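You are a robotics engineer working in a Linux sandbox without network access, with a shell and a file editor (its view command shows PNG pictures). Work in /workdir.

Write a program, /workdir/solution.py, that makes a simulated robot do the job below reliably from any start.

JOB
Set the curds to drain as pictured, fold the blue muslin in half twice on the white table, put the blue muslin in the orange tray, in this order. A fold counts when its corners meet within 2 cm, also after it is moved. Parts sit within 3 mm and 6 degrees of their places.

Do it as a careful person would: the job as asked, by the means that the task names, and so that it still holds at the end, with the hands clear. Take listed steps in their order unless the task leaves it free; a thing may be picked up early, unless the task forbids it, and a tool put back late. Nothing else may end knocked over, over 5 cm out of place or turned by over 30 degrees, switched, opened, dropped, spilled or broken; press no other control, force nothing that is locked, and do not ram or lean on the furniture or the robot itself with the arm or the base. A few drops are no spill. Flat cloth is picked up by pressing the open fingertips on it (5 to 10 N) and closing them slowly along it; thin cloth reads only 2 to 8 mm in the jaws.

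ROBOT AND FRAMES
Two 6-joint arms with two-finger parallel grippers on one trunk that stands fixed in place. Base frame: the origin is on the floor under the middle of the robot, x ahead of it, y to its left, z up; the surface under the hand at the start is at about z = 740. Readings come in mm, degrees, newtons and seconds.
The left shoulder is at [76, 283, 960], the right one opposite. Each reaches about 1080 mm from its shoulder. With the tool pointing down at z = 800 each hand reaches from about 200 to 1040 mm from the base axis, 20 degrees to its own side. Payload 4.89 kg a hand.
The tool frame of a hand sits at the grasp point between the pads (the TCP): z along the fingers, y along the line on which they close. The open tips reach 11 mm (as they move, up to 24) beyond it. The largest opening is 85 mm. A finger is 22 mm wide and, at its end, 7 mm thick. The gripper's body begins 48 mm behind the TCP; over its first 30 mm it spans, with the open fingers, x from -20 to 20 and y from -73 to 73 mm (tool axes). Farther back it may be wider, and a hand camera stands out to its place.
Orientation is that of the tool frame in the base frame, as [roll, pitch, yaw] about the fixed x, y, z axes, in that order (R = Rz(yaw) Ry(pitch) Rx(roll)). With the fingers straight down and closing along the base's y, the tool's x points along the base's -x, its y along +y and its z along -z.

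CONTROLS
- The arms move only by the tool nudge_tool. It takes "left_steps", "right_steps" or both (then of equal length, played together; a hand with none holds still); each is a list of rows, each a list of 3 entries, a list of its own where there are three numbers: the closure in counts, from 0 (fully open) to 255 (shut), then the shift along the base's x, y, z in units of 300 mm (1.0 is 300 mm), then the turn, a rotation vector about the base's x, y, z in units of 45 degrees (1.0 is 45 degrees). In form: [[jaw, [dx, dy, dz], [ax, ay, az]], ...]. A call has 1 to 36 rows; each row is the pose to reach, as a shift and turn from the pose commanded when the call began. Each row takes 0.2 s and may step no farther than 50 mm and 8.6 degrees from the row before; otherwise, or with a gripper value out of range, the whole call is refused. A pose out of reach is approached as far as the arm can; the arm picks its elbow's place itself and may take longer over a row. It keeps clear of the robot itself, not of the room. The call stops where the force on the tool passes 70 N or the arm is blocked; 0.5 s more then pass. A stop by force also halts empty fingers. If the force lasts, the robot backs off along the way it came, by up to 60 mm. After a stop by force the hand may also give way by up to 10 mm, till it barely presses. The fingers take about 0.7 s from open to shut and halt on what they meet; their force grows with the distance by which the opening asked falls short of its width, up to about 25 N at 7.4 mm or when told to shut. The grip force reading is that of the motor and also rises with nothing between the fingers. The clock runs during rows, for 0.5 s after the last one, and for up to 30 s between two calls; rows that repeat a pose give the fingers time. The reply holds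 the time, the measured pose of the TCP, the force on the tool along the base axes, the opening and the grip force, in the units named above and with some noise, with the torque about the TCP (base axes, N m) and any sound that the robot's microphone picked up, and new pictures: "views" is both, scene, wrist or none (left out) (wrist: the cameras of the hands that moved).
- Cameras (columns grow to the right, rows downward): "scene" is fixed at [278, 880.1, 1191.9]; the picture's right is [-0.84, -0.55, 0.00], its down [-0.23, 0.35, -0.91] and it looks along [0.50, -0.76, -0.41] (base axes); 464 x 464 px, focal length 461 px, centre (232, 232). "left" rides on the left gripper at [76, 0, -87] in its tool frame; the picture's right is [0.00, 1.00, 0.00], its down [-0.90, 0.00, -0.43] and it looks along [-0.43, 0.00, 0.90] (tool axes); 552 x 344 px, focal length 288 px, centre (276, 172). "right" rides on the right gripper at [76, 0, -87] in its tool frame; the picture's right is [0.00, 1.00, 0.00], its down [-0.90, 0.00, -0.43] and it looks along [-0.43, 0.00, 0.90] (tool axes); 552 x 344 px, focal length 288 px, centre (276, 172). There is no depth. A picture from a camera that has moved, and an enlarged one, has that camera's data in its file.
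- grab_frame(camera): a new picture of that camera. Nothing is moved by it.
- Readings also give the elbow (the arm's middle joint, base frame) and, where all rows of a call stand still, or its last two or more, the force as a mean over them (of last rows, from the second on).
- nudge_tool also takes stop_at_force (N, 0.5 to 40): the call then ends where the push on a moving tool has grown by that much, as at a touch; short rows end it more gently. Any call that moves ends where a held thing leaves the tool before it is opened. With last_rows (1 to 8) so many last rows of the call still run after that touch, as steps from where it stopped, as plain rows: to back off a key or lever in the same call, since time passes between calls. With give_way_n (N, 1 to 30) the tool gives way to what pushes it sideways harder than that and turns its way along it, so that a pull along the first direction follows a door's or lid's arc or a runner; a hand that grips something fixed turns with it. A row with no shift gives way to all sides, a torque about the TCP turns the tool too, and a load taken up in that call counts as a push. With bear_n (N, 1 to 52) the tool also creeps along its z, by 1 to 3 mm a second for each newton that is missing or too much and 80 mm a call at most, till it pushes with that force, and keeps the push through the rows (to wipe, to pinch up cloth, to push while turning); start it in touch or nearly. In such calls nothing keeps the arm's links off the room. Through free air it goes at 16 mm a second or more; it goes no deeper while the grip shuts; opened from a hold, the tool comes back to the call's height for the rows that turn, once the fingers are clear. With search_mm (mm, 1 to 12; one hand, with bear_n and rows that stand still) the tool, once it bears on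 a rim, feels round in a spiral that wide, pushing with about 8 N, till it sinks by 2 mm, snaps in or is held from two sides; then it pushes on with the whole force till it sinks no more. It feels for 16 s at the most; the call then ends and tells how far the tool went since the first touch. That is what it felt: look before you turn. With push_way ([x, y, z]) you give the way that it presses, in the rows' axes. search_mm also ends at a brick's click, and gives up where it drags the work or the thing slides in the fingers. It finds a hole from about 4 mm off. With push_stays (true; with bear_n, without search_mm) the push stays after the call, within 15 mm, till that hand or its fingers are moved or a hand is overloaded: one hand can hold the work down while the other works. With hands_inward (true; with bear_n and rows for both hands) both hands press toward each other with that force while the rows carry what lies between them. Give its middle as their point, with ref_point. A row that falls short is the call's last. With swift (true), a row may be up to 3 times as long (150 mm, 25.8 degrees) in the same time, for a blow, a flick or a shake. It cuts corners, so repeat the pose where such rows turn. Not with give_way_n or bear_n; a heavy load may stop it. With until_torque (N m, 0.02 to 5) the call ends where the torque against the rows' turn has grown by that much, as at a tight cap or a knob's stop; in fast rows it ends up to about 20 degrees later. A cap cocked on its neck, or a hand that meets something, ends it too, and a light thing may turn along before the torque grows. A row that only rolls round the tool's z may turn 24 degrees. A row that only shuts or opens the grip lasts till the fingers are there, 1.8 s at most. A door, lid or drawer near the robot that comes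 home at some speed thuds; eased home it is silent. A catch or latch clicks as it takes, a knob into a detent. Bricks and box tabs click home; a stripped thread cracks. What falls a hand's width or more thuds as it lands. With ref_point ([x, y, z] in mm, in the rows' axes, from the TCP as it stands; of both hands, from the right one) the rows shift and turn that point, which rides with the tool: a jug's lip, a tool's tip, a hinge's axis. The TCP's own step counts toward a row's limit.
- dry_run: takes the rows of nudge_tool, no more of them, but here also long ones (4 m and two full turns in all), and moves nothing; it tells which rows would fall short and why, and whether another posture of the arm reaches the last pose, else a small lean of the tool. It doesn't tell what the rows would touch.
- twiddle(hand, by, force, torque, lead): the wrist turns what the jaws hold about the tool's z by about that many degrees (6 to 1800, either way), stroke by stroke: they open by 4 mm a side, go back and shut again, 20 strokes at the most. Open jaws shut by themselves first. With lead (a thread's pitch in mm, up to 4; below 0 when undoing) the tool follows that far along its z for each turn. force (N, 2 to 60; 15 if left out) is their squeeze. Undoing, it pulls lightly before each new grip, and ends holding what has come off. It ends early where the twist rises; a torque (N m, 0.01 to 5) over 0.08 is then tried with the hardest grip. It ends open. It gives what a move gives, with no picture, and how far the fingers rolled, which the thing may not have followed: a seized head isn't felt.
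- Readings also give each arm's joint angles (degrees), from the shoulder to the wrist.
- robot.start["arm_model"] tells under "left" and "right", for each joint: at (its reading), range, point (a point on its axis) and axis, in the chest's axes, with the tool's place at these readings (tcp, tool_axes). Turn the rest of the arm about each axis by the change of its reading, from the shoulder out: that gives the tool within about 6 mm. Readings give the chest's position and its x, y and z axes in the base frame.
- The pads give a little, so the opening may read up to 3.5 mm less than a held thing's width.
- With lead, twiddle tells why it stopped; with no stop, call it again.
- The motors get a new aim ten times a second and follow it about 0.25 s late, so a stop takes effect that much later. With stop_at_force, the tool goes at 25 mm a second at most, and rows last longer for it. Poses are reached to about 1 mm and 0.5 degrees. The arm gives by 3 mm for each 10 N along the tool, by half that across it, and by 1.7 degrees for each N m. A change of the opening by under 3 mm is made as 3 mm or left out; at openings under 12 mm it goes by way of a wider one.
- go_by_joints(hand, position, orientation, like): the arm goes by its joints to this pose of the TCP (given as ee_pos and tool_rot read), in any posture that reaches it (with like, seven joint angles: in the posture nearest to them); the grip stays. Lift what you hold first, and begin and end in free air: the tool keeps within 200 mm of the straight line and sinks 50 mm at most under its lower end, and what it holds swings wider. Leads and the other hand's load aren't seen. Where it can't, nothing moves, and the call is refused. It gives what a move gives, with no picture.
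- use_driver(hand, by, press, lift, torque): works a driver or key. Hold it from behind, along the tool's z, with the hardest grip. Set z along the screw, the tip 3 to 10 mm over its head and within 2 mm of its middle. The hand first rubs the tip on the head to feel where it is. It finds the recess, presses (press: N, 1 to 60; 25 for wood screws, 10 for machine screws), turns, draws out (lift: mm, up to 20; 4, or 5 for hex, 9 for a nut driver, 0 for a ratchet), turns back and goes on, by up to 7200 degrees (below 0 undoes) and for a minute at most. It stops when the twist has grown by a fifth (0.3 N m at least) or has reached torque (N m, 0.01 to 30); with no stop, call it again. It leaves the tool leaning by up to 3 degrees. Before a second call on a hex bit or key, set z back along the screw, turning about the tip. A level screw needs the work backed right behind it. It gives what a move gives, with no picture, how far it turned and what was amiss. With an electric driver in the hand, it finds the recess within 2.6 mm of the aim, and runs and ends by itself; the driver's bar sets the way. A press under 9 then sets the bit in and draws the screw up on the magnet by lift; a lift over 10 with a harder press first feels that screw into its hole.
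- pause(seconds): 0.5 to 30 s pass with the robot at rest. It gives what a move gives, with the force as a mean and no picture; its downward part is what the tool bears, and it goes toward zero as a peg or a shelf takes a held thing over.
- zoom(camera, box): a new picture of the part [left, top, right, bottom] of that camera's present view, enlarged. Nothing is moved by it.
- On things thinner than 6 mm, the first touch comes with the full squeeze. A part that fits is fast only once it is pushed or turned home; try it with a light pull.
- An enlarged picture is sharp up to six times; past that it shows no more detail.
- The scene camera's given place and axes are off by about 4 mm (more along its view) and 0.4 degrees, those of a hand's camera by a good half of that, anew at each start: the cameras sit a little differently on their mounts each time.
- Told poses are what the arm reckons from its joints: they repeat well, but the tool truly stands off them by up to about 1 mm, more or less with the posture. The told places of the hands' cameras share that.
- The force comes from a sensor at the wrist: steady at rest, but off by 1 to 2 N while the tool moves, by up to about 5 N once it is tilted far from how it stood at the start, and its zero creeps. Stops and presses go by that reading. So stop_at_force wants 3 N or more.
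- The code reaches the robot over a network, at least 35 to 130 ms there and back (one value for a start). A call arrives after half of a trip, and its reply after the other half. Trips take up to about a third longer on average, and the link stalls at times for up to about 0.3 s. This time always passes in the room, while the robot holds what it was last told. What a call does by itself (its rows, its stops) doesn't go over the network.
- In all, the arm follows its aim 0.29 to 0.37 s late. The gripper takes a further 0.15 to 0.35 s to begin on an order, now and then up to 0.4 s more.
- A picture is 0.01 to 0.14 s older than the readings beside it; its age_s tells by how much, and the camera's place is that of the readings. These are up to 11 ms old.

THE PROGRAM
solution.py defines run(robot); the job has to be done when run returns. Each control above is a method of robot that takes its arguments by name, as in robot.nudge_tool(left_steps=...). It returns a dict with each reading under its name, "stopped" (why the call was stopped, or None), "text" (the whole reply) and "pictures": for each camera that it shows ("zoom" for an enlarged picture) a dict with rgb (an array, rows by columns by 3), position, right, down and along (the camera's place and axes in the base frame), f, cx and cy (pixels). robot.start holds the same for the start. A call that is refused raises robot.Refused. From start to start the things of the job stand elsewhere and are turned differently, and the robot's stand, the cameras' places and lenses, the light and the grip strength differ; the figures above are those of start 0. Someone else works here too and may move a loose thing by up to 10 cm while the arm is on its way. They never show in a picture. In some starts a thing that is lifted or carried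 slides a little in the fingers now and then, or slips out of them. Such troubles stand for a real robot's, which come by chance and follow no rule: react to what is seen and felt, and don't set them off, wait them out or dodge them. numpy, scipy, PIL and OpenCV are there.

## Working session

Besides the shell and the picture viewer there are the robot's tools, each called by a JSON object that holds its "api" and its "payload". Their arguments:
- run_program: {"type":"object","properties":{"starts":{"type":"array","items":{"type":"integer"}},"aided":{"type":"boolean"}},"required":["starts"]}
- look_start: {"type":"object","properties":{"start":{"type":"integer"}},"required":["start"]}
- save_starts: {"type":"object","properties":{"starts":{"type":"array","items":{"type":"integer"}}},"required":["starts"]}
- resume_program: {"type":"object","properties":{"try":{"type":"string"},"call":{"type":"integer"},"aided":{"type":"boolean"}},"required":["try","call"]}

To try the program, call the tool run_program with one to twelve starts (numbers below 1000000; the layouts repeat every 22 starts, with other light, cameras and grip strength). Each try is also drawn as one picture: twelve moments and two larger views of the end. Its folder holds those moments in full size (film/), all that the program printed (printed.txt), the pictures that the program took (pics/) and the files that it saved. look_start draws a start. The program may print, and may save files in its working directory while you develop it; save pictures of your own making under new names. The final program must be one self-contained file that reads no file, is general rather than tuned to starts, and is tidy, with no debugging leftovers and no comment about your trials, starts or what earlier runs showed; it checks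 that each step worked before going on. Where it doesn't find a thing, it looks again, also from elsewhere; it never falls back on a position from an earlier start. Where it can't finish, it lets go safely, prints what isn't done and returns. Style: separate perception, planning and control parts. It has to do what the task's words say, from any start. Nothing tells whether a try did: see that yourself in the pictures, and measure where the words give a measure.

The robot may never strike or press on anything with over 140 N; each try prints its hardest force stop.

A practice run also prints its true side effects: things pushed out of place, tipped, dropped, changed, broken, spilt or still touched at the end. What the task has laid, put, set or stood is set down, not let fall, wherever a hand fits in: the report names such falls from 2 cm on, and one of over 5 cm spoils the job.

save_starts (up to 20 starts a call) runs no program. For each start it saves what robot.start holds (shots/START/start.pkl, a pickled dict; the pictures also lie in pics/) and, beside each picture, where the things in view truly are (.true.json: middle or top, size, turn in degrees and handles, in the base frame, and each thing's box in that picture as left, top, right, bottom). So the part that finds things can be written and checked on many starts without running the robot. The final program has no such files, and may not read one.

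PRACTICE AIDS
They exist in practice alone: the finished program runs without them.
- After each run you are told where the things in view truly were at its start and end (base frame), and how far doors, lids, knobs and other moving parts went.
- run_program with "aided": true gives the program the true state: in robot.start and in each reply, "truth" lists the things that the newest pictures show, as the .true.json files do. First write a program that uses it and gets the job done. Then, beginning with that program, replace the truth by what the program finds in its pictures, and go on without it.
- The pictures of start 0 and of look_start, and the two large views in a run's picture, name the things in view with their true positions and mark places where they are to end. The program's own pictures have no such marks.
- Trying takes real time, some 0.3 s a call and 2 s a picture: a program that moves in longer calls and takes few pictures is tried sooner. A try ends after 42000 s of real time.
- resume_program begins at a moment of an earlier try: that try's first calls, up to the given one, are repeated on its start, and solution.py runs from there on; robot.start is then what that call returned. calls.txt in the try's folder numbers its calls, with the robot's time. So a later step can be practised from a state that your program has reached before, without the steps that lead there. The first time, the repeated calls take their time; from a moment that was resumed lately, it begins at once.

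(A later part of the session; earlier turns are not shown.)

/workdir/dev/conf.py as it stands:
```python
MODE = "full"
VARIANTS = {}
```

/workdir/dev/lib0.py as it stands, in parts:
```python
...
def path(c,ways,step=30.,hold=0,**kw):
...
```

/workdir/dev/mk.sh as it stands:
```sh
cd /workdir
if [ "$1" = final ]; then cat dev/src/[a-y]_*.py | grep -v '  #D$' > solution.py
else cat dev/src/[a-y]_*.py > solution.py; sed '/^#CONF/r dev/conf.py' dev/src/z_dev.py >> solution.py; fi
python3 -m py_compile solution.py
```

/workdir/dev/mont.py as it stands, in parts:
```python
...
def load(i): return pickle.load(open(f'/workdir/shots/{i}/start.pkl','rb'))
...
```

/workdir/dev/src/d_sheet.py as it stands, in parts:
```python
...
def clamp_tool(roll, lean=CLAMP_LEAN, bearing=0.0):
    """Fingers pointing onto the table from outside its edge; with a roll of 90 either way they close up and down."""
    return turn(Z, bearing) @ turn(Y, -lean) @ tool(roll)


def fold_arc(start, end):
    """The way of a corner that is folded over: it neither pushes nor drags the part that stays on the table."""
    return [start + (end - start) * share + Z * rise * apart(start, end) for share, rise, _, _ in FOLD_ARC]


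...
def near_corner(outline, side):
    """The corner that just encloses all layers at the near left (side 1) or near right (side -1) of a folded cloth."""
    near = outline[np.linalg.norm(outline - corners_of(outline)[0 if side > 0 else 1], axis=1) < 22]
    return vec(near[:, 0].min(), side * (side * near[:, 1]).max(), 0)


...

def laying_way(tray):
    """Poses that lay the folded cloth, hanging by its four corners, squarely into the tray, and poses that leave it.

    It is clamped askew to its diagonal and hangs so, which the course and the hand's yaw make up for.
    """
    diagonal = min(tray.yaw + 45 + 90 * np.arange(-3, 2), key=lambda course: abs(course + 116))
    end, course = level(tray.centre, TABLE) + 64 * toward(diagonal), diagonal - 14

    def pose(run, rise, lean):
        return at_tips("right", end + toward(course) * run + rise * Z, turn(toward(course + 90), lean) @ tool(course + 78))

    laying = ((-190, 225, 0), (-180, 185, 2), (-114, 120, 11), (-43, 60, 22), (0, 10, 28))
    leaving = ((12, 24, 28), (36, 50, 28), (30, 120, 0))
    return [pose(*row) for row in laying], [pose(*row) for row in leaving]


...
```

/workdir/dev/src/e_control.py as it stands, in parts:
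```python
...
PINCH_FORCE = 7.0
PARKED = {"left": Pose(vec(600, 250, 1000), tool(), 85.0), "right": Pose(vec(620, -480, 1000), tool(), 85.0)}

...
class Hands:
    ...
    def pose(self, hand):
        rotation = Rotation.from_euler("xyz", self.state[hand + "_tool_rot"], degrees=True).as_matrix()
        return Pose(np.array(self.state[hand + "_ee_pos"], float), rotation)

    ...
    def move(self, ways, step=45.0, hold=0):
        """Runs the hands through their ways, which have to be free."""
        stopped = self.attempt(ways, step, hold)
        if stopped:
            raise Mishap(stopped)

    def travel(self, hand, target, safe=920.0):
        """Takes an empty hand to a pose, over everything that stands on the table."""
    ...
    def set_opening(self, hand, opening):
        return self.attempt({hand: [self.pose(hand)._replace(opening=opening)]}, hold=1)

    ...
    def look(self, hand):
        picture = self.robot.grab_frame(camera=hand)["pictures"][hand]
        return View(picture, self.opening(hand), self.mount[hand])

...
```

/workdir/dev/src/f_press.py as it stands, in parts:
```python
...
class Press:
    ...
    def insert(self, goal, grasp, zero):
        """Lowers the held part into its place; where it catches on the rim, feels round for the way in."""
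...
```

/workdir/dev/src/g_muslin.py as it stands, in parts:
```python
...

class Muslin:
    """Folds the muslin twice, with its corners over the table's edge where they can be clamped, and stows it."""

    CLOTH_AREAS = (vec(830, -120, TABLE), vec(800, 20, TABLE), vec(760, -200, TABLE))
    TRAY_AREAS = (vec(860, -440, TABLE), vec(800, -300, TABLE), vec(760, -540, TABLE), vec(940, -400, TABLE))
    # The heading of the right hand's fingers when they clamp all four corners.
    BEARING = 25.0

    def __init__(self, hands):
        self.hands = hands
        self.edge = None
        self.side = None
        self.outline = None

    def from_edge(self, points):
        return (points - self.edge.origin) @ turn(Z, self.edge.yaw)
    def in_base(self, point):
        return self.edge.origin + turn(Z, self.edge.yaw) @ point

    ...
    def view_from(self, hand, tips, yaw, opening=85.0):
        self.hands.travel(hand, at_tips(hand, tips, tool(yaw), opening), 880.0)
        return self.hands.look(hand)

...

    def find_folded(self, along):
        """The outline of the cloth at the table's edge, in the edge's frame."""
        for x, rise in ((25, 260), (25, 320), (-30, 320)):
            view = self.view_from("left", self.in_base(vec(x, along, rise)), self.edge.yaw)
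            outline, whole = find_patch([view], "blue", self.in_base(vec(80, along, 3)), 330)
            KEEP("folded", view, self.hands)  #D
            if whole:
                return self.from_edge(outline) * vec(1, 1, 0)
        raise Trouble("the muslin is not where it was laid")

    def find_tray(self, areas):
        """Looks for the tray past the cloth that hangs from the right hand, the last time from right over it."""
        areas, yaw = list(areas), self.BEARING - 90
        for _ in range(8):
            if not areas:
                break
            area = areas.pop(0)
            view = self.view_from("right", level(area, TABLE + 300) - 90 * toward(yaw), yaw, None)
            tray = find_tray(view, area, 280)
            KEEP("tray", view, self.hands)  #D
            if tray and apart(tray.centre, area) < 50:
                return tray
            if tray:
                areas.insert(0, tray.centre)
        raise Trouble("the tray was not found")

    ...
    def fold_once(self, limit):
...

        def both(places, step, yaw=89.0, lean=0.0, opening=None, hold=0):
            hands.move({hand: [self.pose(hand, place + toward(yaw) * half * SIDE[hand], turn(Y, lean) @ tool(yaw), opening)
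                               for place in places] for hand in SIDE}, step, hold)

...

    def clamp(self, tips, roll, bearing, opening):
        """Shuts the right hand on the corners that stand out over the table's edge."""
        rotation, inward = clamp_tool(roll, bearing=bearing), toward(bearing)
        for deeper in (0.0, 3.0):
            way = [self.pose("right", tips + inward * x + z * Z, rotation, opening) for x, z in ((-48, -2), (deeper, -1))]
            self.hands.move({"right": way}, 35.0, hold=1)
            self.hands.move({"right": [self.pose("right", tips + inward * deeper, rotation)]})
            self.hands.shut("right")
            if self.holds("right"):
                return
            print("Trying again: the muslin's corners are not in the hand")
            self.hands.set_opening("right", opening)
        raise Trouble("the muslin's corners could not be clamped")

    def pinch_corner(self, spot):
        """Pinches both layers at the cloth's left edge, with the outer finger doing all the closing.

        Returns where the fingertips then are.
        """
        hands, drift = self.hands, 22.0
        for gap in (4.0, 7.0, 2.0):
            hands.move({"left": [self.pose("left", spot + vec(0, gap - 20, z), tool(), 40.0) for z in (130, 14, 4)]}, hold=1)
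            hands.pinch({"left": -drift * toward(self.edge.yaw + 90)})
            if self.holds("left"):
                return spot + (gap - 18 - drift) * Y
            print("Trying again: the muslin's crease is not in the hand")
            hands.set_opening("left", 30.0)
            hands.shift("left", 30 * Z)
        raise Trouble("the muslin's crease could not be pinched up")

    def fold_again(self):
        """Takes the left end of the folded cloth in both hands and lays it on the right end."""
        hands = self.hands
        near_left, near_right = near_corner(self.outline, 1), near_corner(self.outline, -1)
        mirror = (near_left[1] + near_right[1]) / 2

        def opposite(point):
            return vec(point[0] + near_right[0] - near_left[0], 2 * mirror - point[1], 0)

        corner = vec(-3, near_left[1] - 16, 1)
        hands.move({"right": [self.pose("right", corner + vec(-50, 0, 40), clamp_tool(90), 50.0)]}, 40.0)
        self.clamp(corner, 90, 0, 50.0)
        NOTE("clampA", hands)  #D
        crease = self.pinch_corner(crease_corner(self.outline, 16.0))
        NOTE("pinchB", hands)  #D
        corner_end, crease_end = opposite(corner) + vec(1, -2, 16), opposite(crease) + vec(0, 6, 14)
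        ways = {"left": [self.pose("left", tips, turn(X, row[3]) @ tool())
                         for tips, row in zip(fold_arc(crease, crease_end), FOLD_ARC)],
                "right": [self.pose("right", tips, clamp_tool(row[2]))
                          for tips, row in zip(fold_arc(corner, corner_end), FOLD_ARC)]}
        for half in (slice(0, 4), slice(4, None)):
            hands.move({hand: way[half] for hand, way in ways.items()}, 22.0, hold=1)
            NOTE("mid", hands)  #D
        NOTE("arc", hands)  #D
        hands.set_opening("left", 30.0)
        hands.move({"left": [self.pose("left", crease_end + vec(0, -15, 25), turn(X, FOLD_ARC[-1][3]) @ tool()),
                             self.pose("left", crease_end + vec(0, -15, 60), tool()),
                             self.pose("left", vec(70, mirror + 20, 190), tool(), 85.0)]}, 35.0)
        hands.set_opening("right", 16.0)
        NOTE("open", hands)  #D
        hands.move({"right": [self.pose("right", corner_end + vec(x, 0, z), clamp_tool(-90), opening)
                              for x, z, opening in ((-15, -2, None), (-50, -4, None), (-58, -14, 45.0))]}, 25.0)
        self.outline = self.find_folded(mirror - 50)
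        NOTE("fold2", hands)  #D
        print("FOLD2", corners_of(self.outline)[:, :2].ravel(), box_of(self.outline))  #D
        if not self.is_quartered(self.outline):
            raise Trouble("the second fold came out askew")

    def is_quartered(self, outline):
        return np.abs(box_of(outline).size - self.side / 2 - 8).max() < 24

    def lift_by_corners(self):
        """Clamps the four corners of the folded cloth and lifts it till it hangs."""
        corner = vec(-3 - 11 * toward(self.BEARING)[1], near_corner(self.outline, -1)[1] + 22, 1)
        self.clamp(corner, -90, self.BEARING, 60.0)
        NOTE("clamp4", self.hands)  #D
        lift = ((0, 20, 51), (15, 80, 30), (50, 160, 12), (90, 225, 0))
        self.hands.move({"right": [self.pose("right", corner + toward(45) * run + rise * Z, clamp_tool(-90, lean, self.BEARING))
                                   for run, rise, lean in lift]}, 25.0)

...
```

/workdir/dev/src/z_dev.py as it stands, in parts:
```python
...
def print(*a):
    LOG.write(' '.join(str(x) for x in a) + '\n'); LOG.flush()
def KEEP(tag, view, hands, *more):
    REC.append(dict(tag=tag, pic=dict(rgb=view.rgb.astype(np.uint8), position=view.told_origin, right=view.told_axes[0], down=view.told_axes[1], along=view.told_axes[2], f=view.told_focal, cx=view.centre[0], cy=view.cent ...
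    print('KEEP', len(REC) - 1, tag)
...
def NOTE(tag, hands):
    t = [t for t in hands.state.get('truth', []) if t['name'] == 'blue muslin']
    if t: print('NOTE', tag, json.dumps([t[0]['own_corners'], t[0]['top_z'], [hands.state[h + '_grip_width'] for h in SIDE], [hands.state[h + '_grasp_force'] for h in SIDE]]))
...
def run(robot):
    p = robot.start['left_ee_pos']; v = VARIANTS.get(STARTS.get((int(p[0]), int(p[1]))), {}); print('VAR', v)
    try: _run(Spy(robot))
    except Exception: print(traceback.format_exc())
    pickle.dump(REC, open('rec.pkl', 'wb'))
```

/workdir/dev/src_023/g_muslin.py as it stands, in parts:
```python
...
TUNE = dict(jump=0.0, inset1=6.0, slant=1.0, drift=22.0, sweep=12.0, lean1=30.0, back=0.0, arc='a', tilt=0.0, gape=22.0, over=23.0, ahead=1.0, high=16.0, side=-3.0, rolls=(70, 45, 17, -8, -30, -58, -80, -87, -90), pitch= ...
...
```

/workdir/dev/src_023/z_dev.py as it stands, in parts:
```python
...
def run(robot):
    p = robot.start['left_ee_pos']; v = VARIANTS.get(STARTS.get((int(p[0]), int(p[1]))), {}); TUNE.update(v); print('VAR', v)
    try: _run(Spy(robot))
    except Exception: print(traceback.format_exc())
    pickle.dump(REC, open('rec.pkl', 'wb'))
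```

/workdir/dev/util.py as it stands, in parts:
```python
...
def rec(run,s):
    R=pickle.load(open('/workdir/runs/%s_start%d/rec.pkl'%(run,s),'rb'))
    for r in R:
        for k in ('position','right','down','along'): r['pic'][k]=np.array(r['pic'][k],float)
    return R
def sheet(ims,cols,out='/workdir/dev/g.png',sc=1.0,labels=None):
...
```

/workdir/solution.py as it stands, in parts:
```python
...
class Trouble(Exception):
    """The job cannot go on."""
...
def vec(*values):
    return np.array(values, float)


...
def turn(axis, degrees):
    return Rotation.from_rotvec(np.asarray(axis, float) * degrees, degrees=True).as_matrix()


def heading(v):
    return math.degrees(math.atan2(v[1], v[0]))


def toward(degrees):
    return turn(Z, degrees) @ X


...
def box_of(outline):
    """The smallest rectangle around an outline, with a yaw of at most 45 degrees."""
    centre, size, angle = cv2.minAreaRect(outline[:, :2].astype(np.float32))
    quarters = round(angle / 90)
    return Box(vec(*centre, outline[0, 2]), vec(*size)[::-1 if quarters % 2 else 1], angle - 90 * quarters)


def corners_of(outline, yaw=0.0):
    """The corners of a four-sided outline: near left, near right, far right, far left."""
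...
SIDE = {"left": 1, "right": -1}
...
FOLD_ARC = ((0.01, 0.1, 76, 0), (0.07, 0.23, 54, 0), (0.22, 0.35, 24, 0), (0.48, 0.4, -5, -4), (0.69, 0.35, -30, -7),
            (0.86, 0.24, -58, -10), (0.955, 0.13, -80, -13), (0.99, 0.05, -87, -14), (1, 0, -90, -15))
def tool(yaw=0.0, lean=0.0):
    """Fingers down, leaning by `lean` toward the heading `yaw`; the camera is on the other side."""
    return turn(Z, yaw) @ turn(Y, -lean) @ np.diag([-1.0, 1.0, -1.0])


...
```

View /workdir/dev/g.png

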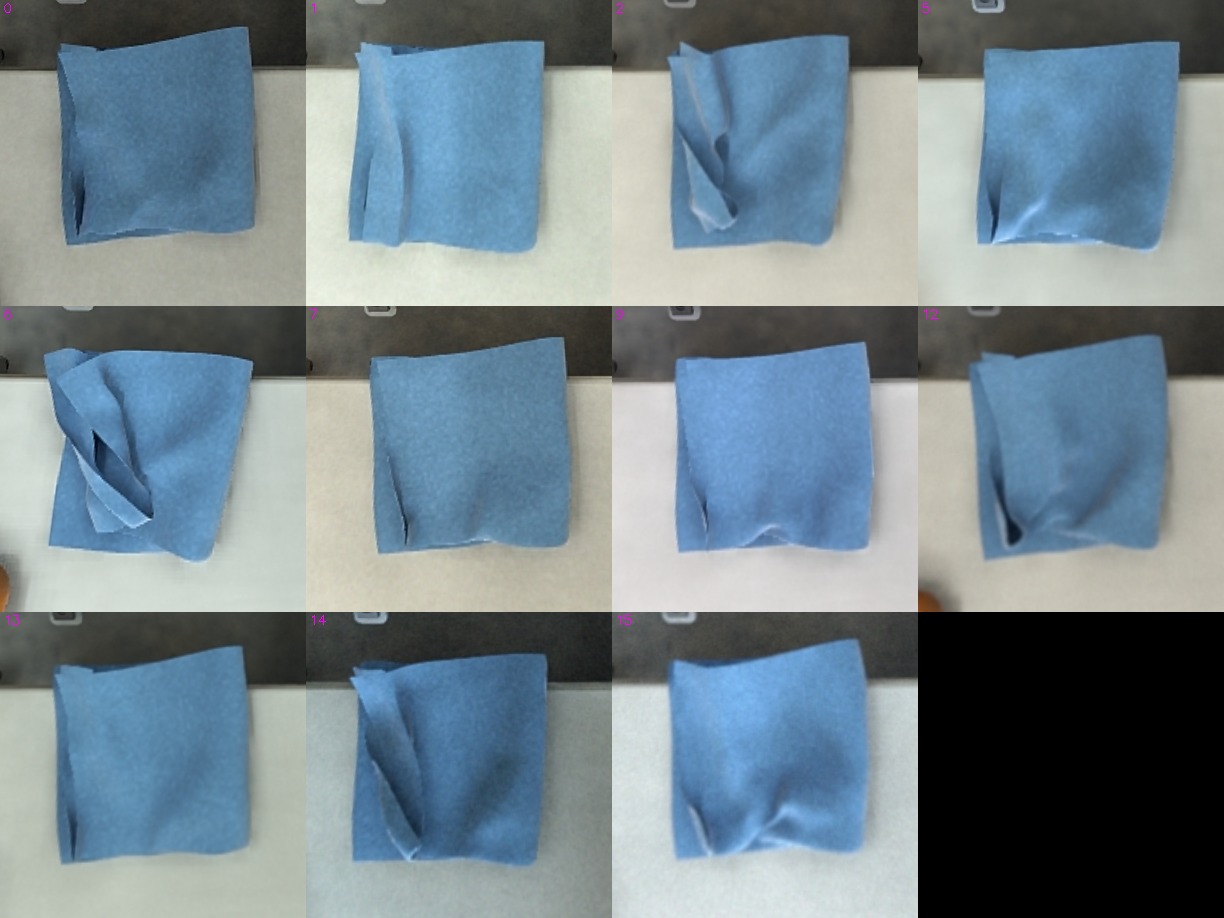

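```bash
cd /workdir; cat > dev/b10.py <<'E'
import sys,glob,json,numpy as np
for run in sys.argv[1:]:
  for d in sorted(glob.glob('/workdir/runs/%s_start*'%run),key=lambda s:int(s.split('start')[1])):
    N={}
    for l in open(d+'/log.txt'):
        if l.startswith('NOTE'): _,t,j=l.split(' ',2); N[t]=json.loads(j)
    if 'pinchB' not in N: continue
    g=lambda t,i,h: N[t][i][h] if t in N else -1
    C=np.array(N['fold2'][0]) if 'fold2' in N else np.zeros((4,3))
    print(run,d.split('start')[1],'lift w',N['lift'][2],'F',N['lift'][3],'| pinch',g('pinchB',2,0),g('pinchB',3,0),'arc',g('arc',2,0),g('arc',3,0),'full',g('pinchB',3,1),'dA',(C[0]-C[3]).astype(int))
E
python3 dev/b10.py 023 024
```

```text
023 0 lift w [2.0, 2.0] F [25.0, 24.8] | pinch 2.4 25.1 arc 2.0 24.7 full 24.5 dA [0 0 0]
023 1 lift w [2.0, 2.0] F [11.5, 12.5] | pinch 8.7 12.3 arc 8.1 9.3 full 28.9 dA [-3 -3 -5]
023 2 lift w [2.0, 2.0] F [15.8, 28.9] | pinch 3.6 8.2 arc 3.6 7.9 full 28.4 dA [-3 -4 -6]
023 3 lift w [2.0, 2.0] F [40.8, 41.1] | pinch 8.0 16.5 arc 1.5 41.1 full 40.6 dA [-2 -4 -7]
023 4 lift w [2.0, 2.0] F [16.3, 30.7] | pinch 2.3 23.8 arc 2.3 24.7 full 30.7 dA [-10   6   0]
023 5 lift w [2.0, 2.0] F [31.7, 31.7] | pinch 7.2 14.5 arc 1.6 32.2 full 32.2 dA [-5  0 -4]
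023 6 lift w [2.1, 2.1] F [32.6, 32.8] | pinch 7.6 20.8 arc 1.5 32.6 full 32.6 dA [-3 -2 -7]
023 7 lift w [2.0, 2.0] F [35.9, 36.2] | pinch 7.5 20.9 arc 1.7 35.4 full 35.6 dA [-1 -8 -6]
023 8 lift w [2.0, 2.0] F [26.1, 25.5] | pinch 2.0 25.5 arc 2.0 25.7 full 25.4 dA [-3 -3 -8]
023 9 lift w [1.9, 1.9] F [30.7, 30.9] | pinch 8.1 18.9 arc 1.5 30.9 full 30.9 dA [-1 -7 -6]
023 10 lift w [2.0, 2.0] F [28.6, 29.0] | pinch 8.0 14.9 arc 2.4 29.1 full 28.7 dA [-4  6 -3]
023 11 lift w [1.9, 1.9] F [22.7, 22.6] | pinch 8.0 12.9 arc 1.9 22.3 full 22.7 dA [-7  4 -2]
024 0 lift w [2.0, 2.0] F [18.9, 24.9] | pinch 3.5 4.2 arc 2.0 24.9 full 25.1 dA [-6  2 -4]
024 1 lift w [2.0, 2.0] F [29.1, 29.3] | pinch 8.4 14.9 arc 7.5 12.0 full 29.1 dA [-8  6  3]
024 2 lift w [2.0, 2.0] F [28.8, 29.0] | pinch 4.0 4.2 arc 2.0 29.4 full 29.0 dA [-11  11   1]
024 3 lift w [2.0, 2.0] F [40.8, 40.6] | pinch 8.0 16.5 arc -1 -1 full 41.3 dA [0 0 0]
024 5 lift w [2.0, 2.0] F [19.6, 31.9] | pinch 2.0 31.8 arc 2.0 31.4 full 31.7 dA [-2 -4 -4]
024 6 lift w [2.1, 2.1] F [32.7, 32.6] | pinch 2.9 9.8 arc 2.5 9.3 full 29.5 dA [-15 -15 -23]
024 7 lift w [2.0, 1.7] F [35.9, 35.5] | pinch 7.5 21.1 arc 1.7 35.6 full 35.3 dA [-2 -7 -8]
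024 9 lift w [1.9, 1.9] F [30.7, 30.7] | pinch 8.1 18.7 arc 1.5 30.5 full 30.6 dA [ 0 -8 -6]
024 12 lift w [1.9, 1.9] F [35.2, 35.0] | pinch 3.1 5.6 arc 2.8 5.2 full 34.5 dA [-9  3 -5]
024 13 lift w [1.9, 1.9] F [20.1, 19.1] | pinch 6.8 7.8 arc 2.3 19.7 full 19.8 dA [-6  4 -1]
024 14 lift w [2.1, 2.1] F [32.0, 31.9] | pinch 6.8 16.3 arc 2.1 31.3 full 32.3 dA [-7  1 -5]
024 15 lift w [2.0, 2.0] F [23.6, 24.5] | pinch 6.8 19.5 arc 2.0 8.4 full 23.8 dA [-5 -2  0]
```

```bash
cd /workdir; python3 - <<'E'
import sys; sys.path.insert(0,'/workdir/dev')
from util import *
ims=[];lab=[]
for s in range(12):
    r=[r for r in rec('023',s) if r['tag']=='mid4 left'][-1]
    im=r['pic']['rgb'][60:300,156:396]; ims.append(cv2.resize(im,None,fx=1.2,fy=1.2)); lab.append('%d w%.1f'%(s,r['opening']))
sheet(ims,4,labels=lab)
E
```

```text
(no output)
```

View /workdir/dev/g.png

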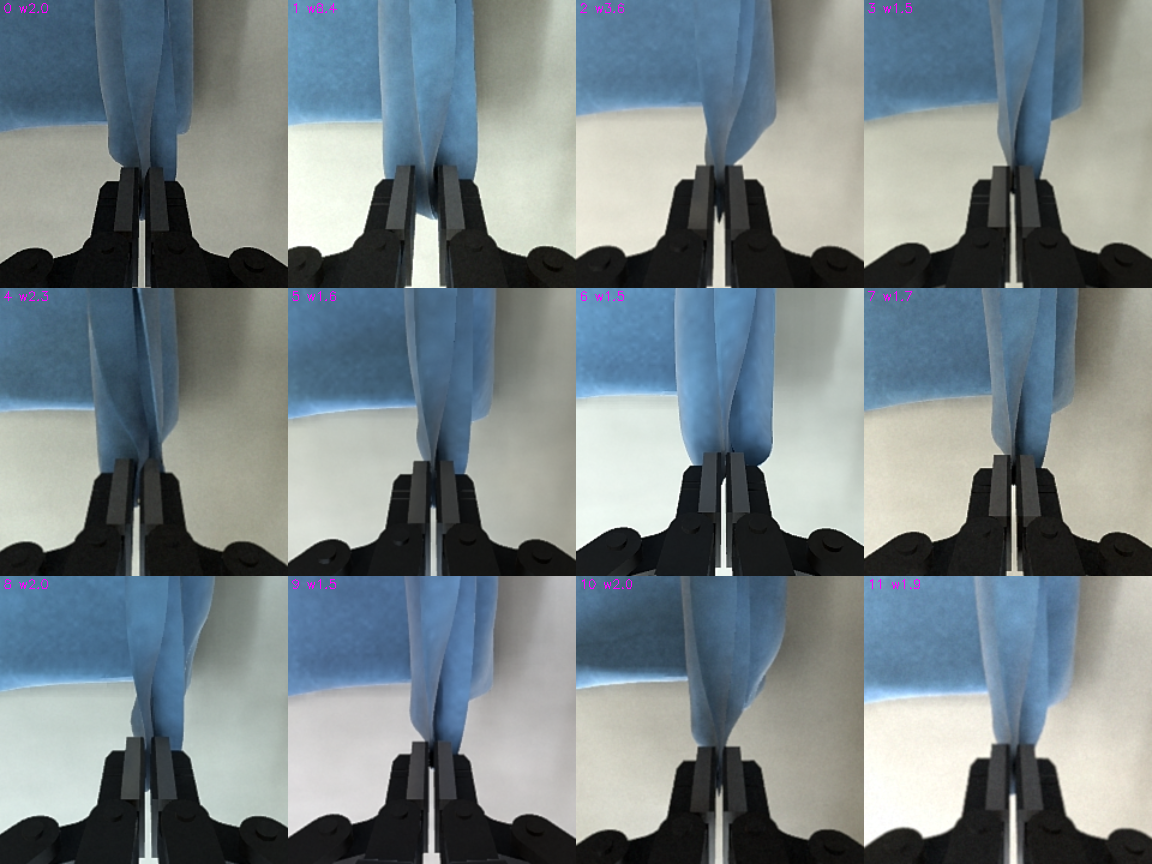

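```bash
cd /workdir; python3 - <<'E'
import pickle,glob,json,numpy as np
s=pickle.load(open(sorted(glob.glob('shots/*/start.pkl'))[0],'rb'))
m=s['arm_model']['left']; print(json.dumps(m)[:1500])
for d in sorted(glob.glob('runs/024_start*'))[:6]:
    for l in open(d+'/log.txt'):
        if l.startswith('NOTE lay') or l.startswith('NOTE fold1'): print(l[5:130].strip())
E
ls runs/024_start0 runs/012_start0 2>/dev/null | head -30; grep -A12 "NOTE lift" runs/024_start0/log.txt | cut -c1-200
```

```text
{"at": [-6.76, 9.9, 0.0, 103.01, 112.91, 89.99, -6.74], "range": [[-170.0, 170.0], [-95.0, 112.0], [0.0, 0.0], [2.0, 164.0], [-66.0, 273.0], [-170.0, 170.0], [-175.0, 175.0]], "point": [[60.0, 420.0, 0.0], [76.2, 283.0, 0.0], [76.2, 283.0, 0.0], [133.4, 421.6, 418.7], [492.0, 464.1, 266.1], [506.9, 338.0, 266.1], [606.2, 349.8, 166.1]], "axis": [[0.0, 0.0, -1.0], [-0.1177, 0.9931, 0.0], [0.0, 0.0, 0.0], [-0.1177, 0.9931, 0.0], [0.1177, -0.9931, 0.0], [0.9931, 0.1177, 0.0], [0.0, 0.0002, 1.0]], "slides": [false, false, false, false, false, false, false], "tcp": [606.2, 349.7, 24.0], "tool_axes": [[-1.0, -0.0003, 0.0], [-0.0003, 1.0, -0.0002], [0.0, -0.0002, -1.0]]}
lay [[[586.0, 39.0, 741.0], [580.0, -264.0, 738.0], [582.0, -268.0, 733.0], [591.0, 33.0, 740.0]], 763.0, [2.0, 2.0], [18.5,
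fold1 [[[586.0, 39.0, 741.0], [580.0, -264.0, 738.0], [582.0, -269.0, 733.0], [591.0, 33.0, 740.0]], 754.0, [29.9, 29.9], [0.
lay [[[586.0, 37.0, 741.0], [582.0, -266.0, 739.0], [584.0, -271.0, 734.0], [590.0, 31.0, 740.0]], 764.0, [2.0, 2.0], [28.8,
fold1 [[[586.0, 37.0, 741.0], [582.0, -266.0, 739.0], [584.0, -271.0, 734.0], [590.0, 31.0, 740.0]], 754.0, [29.9, 29.9], [0.
lay [[[587.0, 37.0, 741.0], [582.0, -265.0, 738.0], [584.0, -271.0, 734.0], [591.0, 31.0, 740.0]], 764.0, [1.9, 1.9], [34.8,
fold1 [[[587.0, 37.0, 741.0], [583.0, -266.0, 738.0], [585.0, -271.0, 735.0], [591.0, 31.0, 740.0]], 754.0, [30.1, 30.1], [0.
lay [[[587.0, 38.0, 741.0], [584.0, -265.0, 739.0], [584.0, -270.0, 734.0], [592.0, 32.0, 740.0]], 764.0, [1.9, 1.9], [19.6,
fold1 [[[587.0, 38.0, 741.0], [584.0, -265.0, 739.0], [584.0, -270.0, 734.0], [592.0, 32.0, 740.0]], 754.0, [30.0, 30.0], [0.
lay [[[586.0, 37.0, 741.0], [584.0, -266.0, 739.0], [585.0, -271.0, 735.0], [591.0, 31.0, 740.0]], 763.0, [2.1, 2.1], [32.0,
fold1 [[[587.0, 38.0, 741.0], [584.0, -265.0, 739.0], [585.0, -270.0, 735.0], [591.0, 32.0, 740.0]], 754.0, [30.0, 30.0], [0.
lay [[[586.0, 38.0, 741.0], [583.0, -265.0, 739.0], [584.0, -270.0, 734.0], [590.0, 32.0, 740.0]], 764.0, [2.0, 2.0], [23.4,
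fold1 [[[586.0, 38.0, 741.0], [583.0, -265.0, 739.0], [584.0, -270.0, 734.0], [590.0, 32.0, 740.0]], 754.0, [30.0, 30.0], [0.
runs/012_start0:
calls.txt
film
film.png
log.txt
pics
printed.txt
solution.py

runs/024_start0:
calls.txt
film
film.png
log.txt
pics
printed.txt
rec.pkl
solution.py
NOTE lift [[[839.0, 38.0, 760.0], [819.0, -264.0, 758.0], [823.0, -270.0, 758.0], [845.0, 31.0, 765.0]], 908.0, [2.0, 2.0], [18.9, 24.9]]
#194 294.2 left [600.9, 20.2, 804.1] [179.9, 0.0, -91.0] F [-1.2, 0.4, 0.4] w 2.0 18.6  
#194 294.2 right [595.0, -268.2, 805.0] [-179.9, 0.0, -91.0] F [-0.6, -0.3, 0.1] w 2.0 24.6  
   CLOTH [[589, 37, 644], [598, -265, 644], [601, -271, 643], [594, 30, 648]] 794.0 0.11
#195 296.1 left [732.1, 20.4, 772.3] [150.1, -0.5, -91.0] F [0.2, 0.7, 0.6] w 2.0 18.5  
#195 296.1 right [726.0, -268.8, 772.5] [150.2, -0.5, -91.2] F [0.7, 0.1, 1.5] w 2.0 24.6  
   CLOTH [[586, 39, 741], [580, -264, 738], [582, -268, 733], [591, 33, 740]] 763.0 0.52
NOTE lay [[[586.0, 39.0, 741.0], [580.0, -264.0, 738.0], [582.0, -268.0, 733.0], [591.0, 33.0, 740.0]], 763.0, [2.0, 2.0], [18.5, 24.6]]
#196 297.8 left [732.0, 20.5, 773.2] [150.1, -0.4, -91.0] F [0.4, 0.5, 0.7] w 29.9 0.1  
#196 297.8 right [727.6, -269.3, 772.2] [150.2, -0.5, -91.2] F [0.7, -0.1, 1.0] w 29.9 0.1  
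#197 300.6 left [739.8, 20.2, 903.0] [179.8, -0.2, -91.2] F [-0.5, 0.2, -0.3] w 29.9 0.0  
#197 300.6 right [734.5, -268.6, 903.6] [179.6, -0.2, -91.0] F [0.0, -0.3, -0.5] w 29.9 0.0  
NOTE fold1 [[[586.0, 39.0, 741.0], [580.0, -264.0, 738.0], [582.0, -269.0, 733.0], [591.0, 33.0, 740.0]], 754.0, [29.9, 29.9], [0.0, 0.0]]
```

```bash
cd /workdir; cp -r dev/src dev/src_024; python3 - <<'E'
p='dev/src/g_muslin.py'; s=open(p).read()
s=s.replace('''class Muslin:''','''TUNE = dict(keep="left", yaw=45.0, lean=0.0, pitch=10.0, slack=4.0, short=0.0, rise=16.0, slant=0.0, sweep=25.0)


class Muslin:''')
s=s.replace('''    BEARING = 25.0
''','''    BEARING = property(lambda self: 25.0 * SIDE[TUNE["keep"]])
''')
s=s.replace('''    def find_folded(self, along):''','''    def find_folded(self, along, hand="left"):''').replace('''view = self.view_from("left", self.in_base(vec(x, along, rise)), self.edge.yaw)''','''view = self.view_from(hand, self.in_base(vec(x, along, rise)), self.edge.yaw)''')
s=s.replace('''areas, yaw = list(areas), self.BEARING - 90''','''areas, yaw = list(areas), -65.0''')
a=s.index('        def both(places'); b=s.index('    def clamp(self')
s=s[:a]+'''        keep = TUNE["keep"]; free = "left" if keep == "right" else "right"; s = SIDE[keep]
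        course = 90.0 - TUNE["slant"] * s

        def both(places, step, yaw=course, lean=0.0, opening=None, hold=0, which=SIDE):
            hands.move({hand: [self.pose(hand, place + toward(yaw) * half * SIDE[hand], turn(Y, lean) @ tool(yaw), opening)
                               for place in places] for hand in which}, step, hold)

        both([middle + 30 * Z, middle + 160 * Z], 18.0, heading(span), hold=2)
        NOTE("lift", hands)  #D
        both([vec(x, along, z) for x, z in ((-43, 160), (-43, 60), (-3, 40))], 25.0)
        both([vec(end - 40, along, 25), vec(end, along, 12)], 25.0, lean=30.0)
        NOTE("lay", hands)  #D
        self.crease = vec(end, along, 12) + toward(course) * half * s
        both([vec(end, along, 12)], 25.0, lean=30.0, opening=30.0, hold=1, which=[free])
        both([vec(end + x, along, z) for x, z in ((8, 12), (45, 12), (50, 30), (20, 140))], 30.0, which=[free])
        NOTE("fold1", hands)  #D
        self.outline = self.find_folded(along - 20 * s, free)
        print("FOLD1", corners_of(self.outline)[:, :2].ravel(), box_of(self.outline))  #D
        if np.abs(box_of(self.outline).size - vec(self.side / 2, self.side) - 6).max() > 24:
            raise Trouble("the first fold came out askew")

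'''+s[b:]
s=s.replace('''    def clamp(self, tips, roll, bearing, opening):''','''    def clamp(self, hand, tips, roll, bearing, opening):''')
a=s.index('    def clamp(self'); b=s.index('    def pinch_corner')
s=s[:a]+s[a:b].replace('"right"','hand')+s[b:]
a=s.index('    def pinch_corner'); b=s.index('    def is_quartered')
s=s[:a]+'''    def fold_again(self):
        """Takes one end of the folded cloth in both hands and lays it on the other end."""
        hands = self.hands
        keep = TUNE["keep"]; free = "left" if keep == "right" else "right"; s = SIDE[keep]
        near_from, near_to = near_corner(self.outline, s), near_corner(self.outline, -s)
        mirror = (near_from[1] + near_to[1]) / 2

        def opposite(point):
            return vec(point[0] + near_to[0] - near_from[0], 2 * mirror - point[1], 0)

        corner = vec(-3, near_from[1] - 16 * s, 1)
        hands.move({free: [self.pose(free, vec(-50, mirror + 40 * s, 160), clamp_tool(90 * s, 40), 50.0),
                           self.pose(free, corner + vec(-50, 0, 40), clamp_tool(90 * s))]}, 40.0)
        self.clamp(free, corner, 90 * s, 0, 50.0)
        NOTE("clampA", hands)  #D
        crease = self.crease
        NOTE("pinchB", hands)  #D
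        corner_end = opposite(corner) + vec(1, -2 * s, 16)
        crease_end = opposite(crease) + vec(-TUNE["slack"], TUNE["short"] * s, TUNE["rise"])
        shares = [(90 - row[2]) / 180 for row in FOLD_ARC]
        turned = [turn(X, -TUNE["pitch"] * s * k ** 2) @ turn(Y, 30 + (TUNE["lean"] - 30) * k) @ tool(90 + TUNE["yaw"] * s * k) for k in shares]
        ways = {keep: [self.pose(keep, tips, rotation) for tips, rotation in zip(fold_arc(crease, crease_end), turned)],
                free: [self.pose(free, tips, clamp_tool(row[2] * s)) for tips, row in zip(fold_arc(corner, corner_end), FOLD_ARC)]}
        for half in (slice(0, 4), slice(4, None)):
            hands.move({hand: way[half] for hand, way in ways.items()}, 22.0, hold=1)
            NOTE("mid", hands)  #D
            KEEP("mid %d" % half.start, hands.look(keep), hands)  #D
        NOTE("arc", hands)  #D
        hands.set_opening(keep, 26.0)
        hands.move({keep: [self.pose(keep, crease_end + vec(x, y * s, z), turned[-1]) for x, y, z in
                           ((TUNE["sweep"], 0, 0), (TUNE["sweep"], 0, 30), (10, 20, 110))]}, 30.0)
        hands.move({keep: [self.pose(keep, vec(90, mirror + 100 * s, 200), tool(), 85.0)]}, 40.0)
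        if keep == "right":
            hands.travel("right", PARKED["right"])
        hands.set_opening(free, 16.0)
        NOTE("open", hands)  #D
        hands.move({free: [self.pose(free, corner_end + vec(x, 0, z), clamp_tool(-90 * s), opening)
                           for x, z, opening in ((-15, -2, None), (-50, -4, None), (-58, -14, 45.0))]}, 25.0)
        if keep == "right":
            hands.move({free: [self.pose(free, corner_end + vec(-70, 0, 140), clamp_tool(45, 30))]})
        self.outline = self.find_folded(mirror - 50 * s)
        NOTE("fold2", hands)  #D
        print("FOLD2", corners_of(self.outline)[:, :2].ravel(), box_of(self.outline))  #D
        if not self.is_quartered(self.outline):
            raise Trouble("the second fold came out askew")

'''+s[b:]
s=s.replace("self.side / 2 - 8).max() < 24","self.side / 2 - 4).max() < 32")
s=s.replace('''        corner = vec(-3 - 11 * toward(self.BEARING)[1], near_corner(self.outline, -1)[1] + 22, 1)
        self.clamp(corner, -90, self.BEARING, 60.0)''','''        s = SIDE[TUNE["keep"]]
        corner = vec(-7.6, near_corner(self.outline, -s)[1] + 22 * s, 1)
        if s < 0:
            self.hands.move({"right": [self.pose("right", corner + vec(-70, -100, 160), clamp_tool(-60, 30, -10), 60.0),
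                                       self.pose("right", corner + vec(-50, 20, 40), clamp_tool(-90, bearing=self.BEARING))]})
        self.clamp("right", corner, -90, self.BEARING, 60.0)''')
s=s.replace("corner + toward(45) * run","corner + toward(45 * s) * run")
s=s.replace("laying_way(tray)","laying_way(tray, SIDE[TUNE['keep']])")
open(p,'w').write(s)
p='dev/src/d_sheet.py'; s=open(p).read()
s=s.replace("def laying_way(tray):","def laying_way(tray, s):").replace("abs(course + 116)","abs(course + 130 - 14 * s)").replace("diagonal - 14","diagonal - 14 * s").replace("tool(course + 78)","tool(course + 90 - 12 * s)").replace("+ 64 * toward","+ 68 * toward")
open(p,'w').write(s)
p='dev/src/z_dev.py'; s=open(p).read()
s=s.replace("{}); print('VAR'","{}); TUNE.update(v); print('VAR'")
open(p,'w').write(s)
p='dev/src/e_control.py'; s=open(p).read()
s=s.replace("vec(600, 250, 1000)","vec(600, 330, 1000)")
open(p,'w').write(s)
open('dev/conf.py','w').write('''MODE = "cloth"
R = dict(keep="right", yaw=180, lean=15, pitch=15)
VARIANTS = {0: dict(yaw=45), 1: dict(yaw=0), 2: dict(yaw=45, short=20, rise=30, sweep=0), 3: dict(yaw=0, short=20, rise=30, sweep=0),
            4: R, 5: dict(R, sweep=0), 6: dict(R, yaw=150, sweep=0, short=15, rise=26), 7: dict(R, lean=0, slack=7)}
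''')
E
sh dev/mk.sh; grep -n STARTS solution.py | head -2
```

```text
1367:STARTS={(606,349):0,(642,390):1,(623,270):2,(690,405):3,(687,326):4,(560,331):5,(376,645):6,(515,328):7,(675,423):8,(369,643):9,(652,351):10,(619,328):11}
1375:    p = robot.start['left_ee_pos']; v = VARIANTS.get(STARTS.get((int(p[0]), int(p[1]))), {}); TUNE.update(v); print('VAR', v)
```

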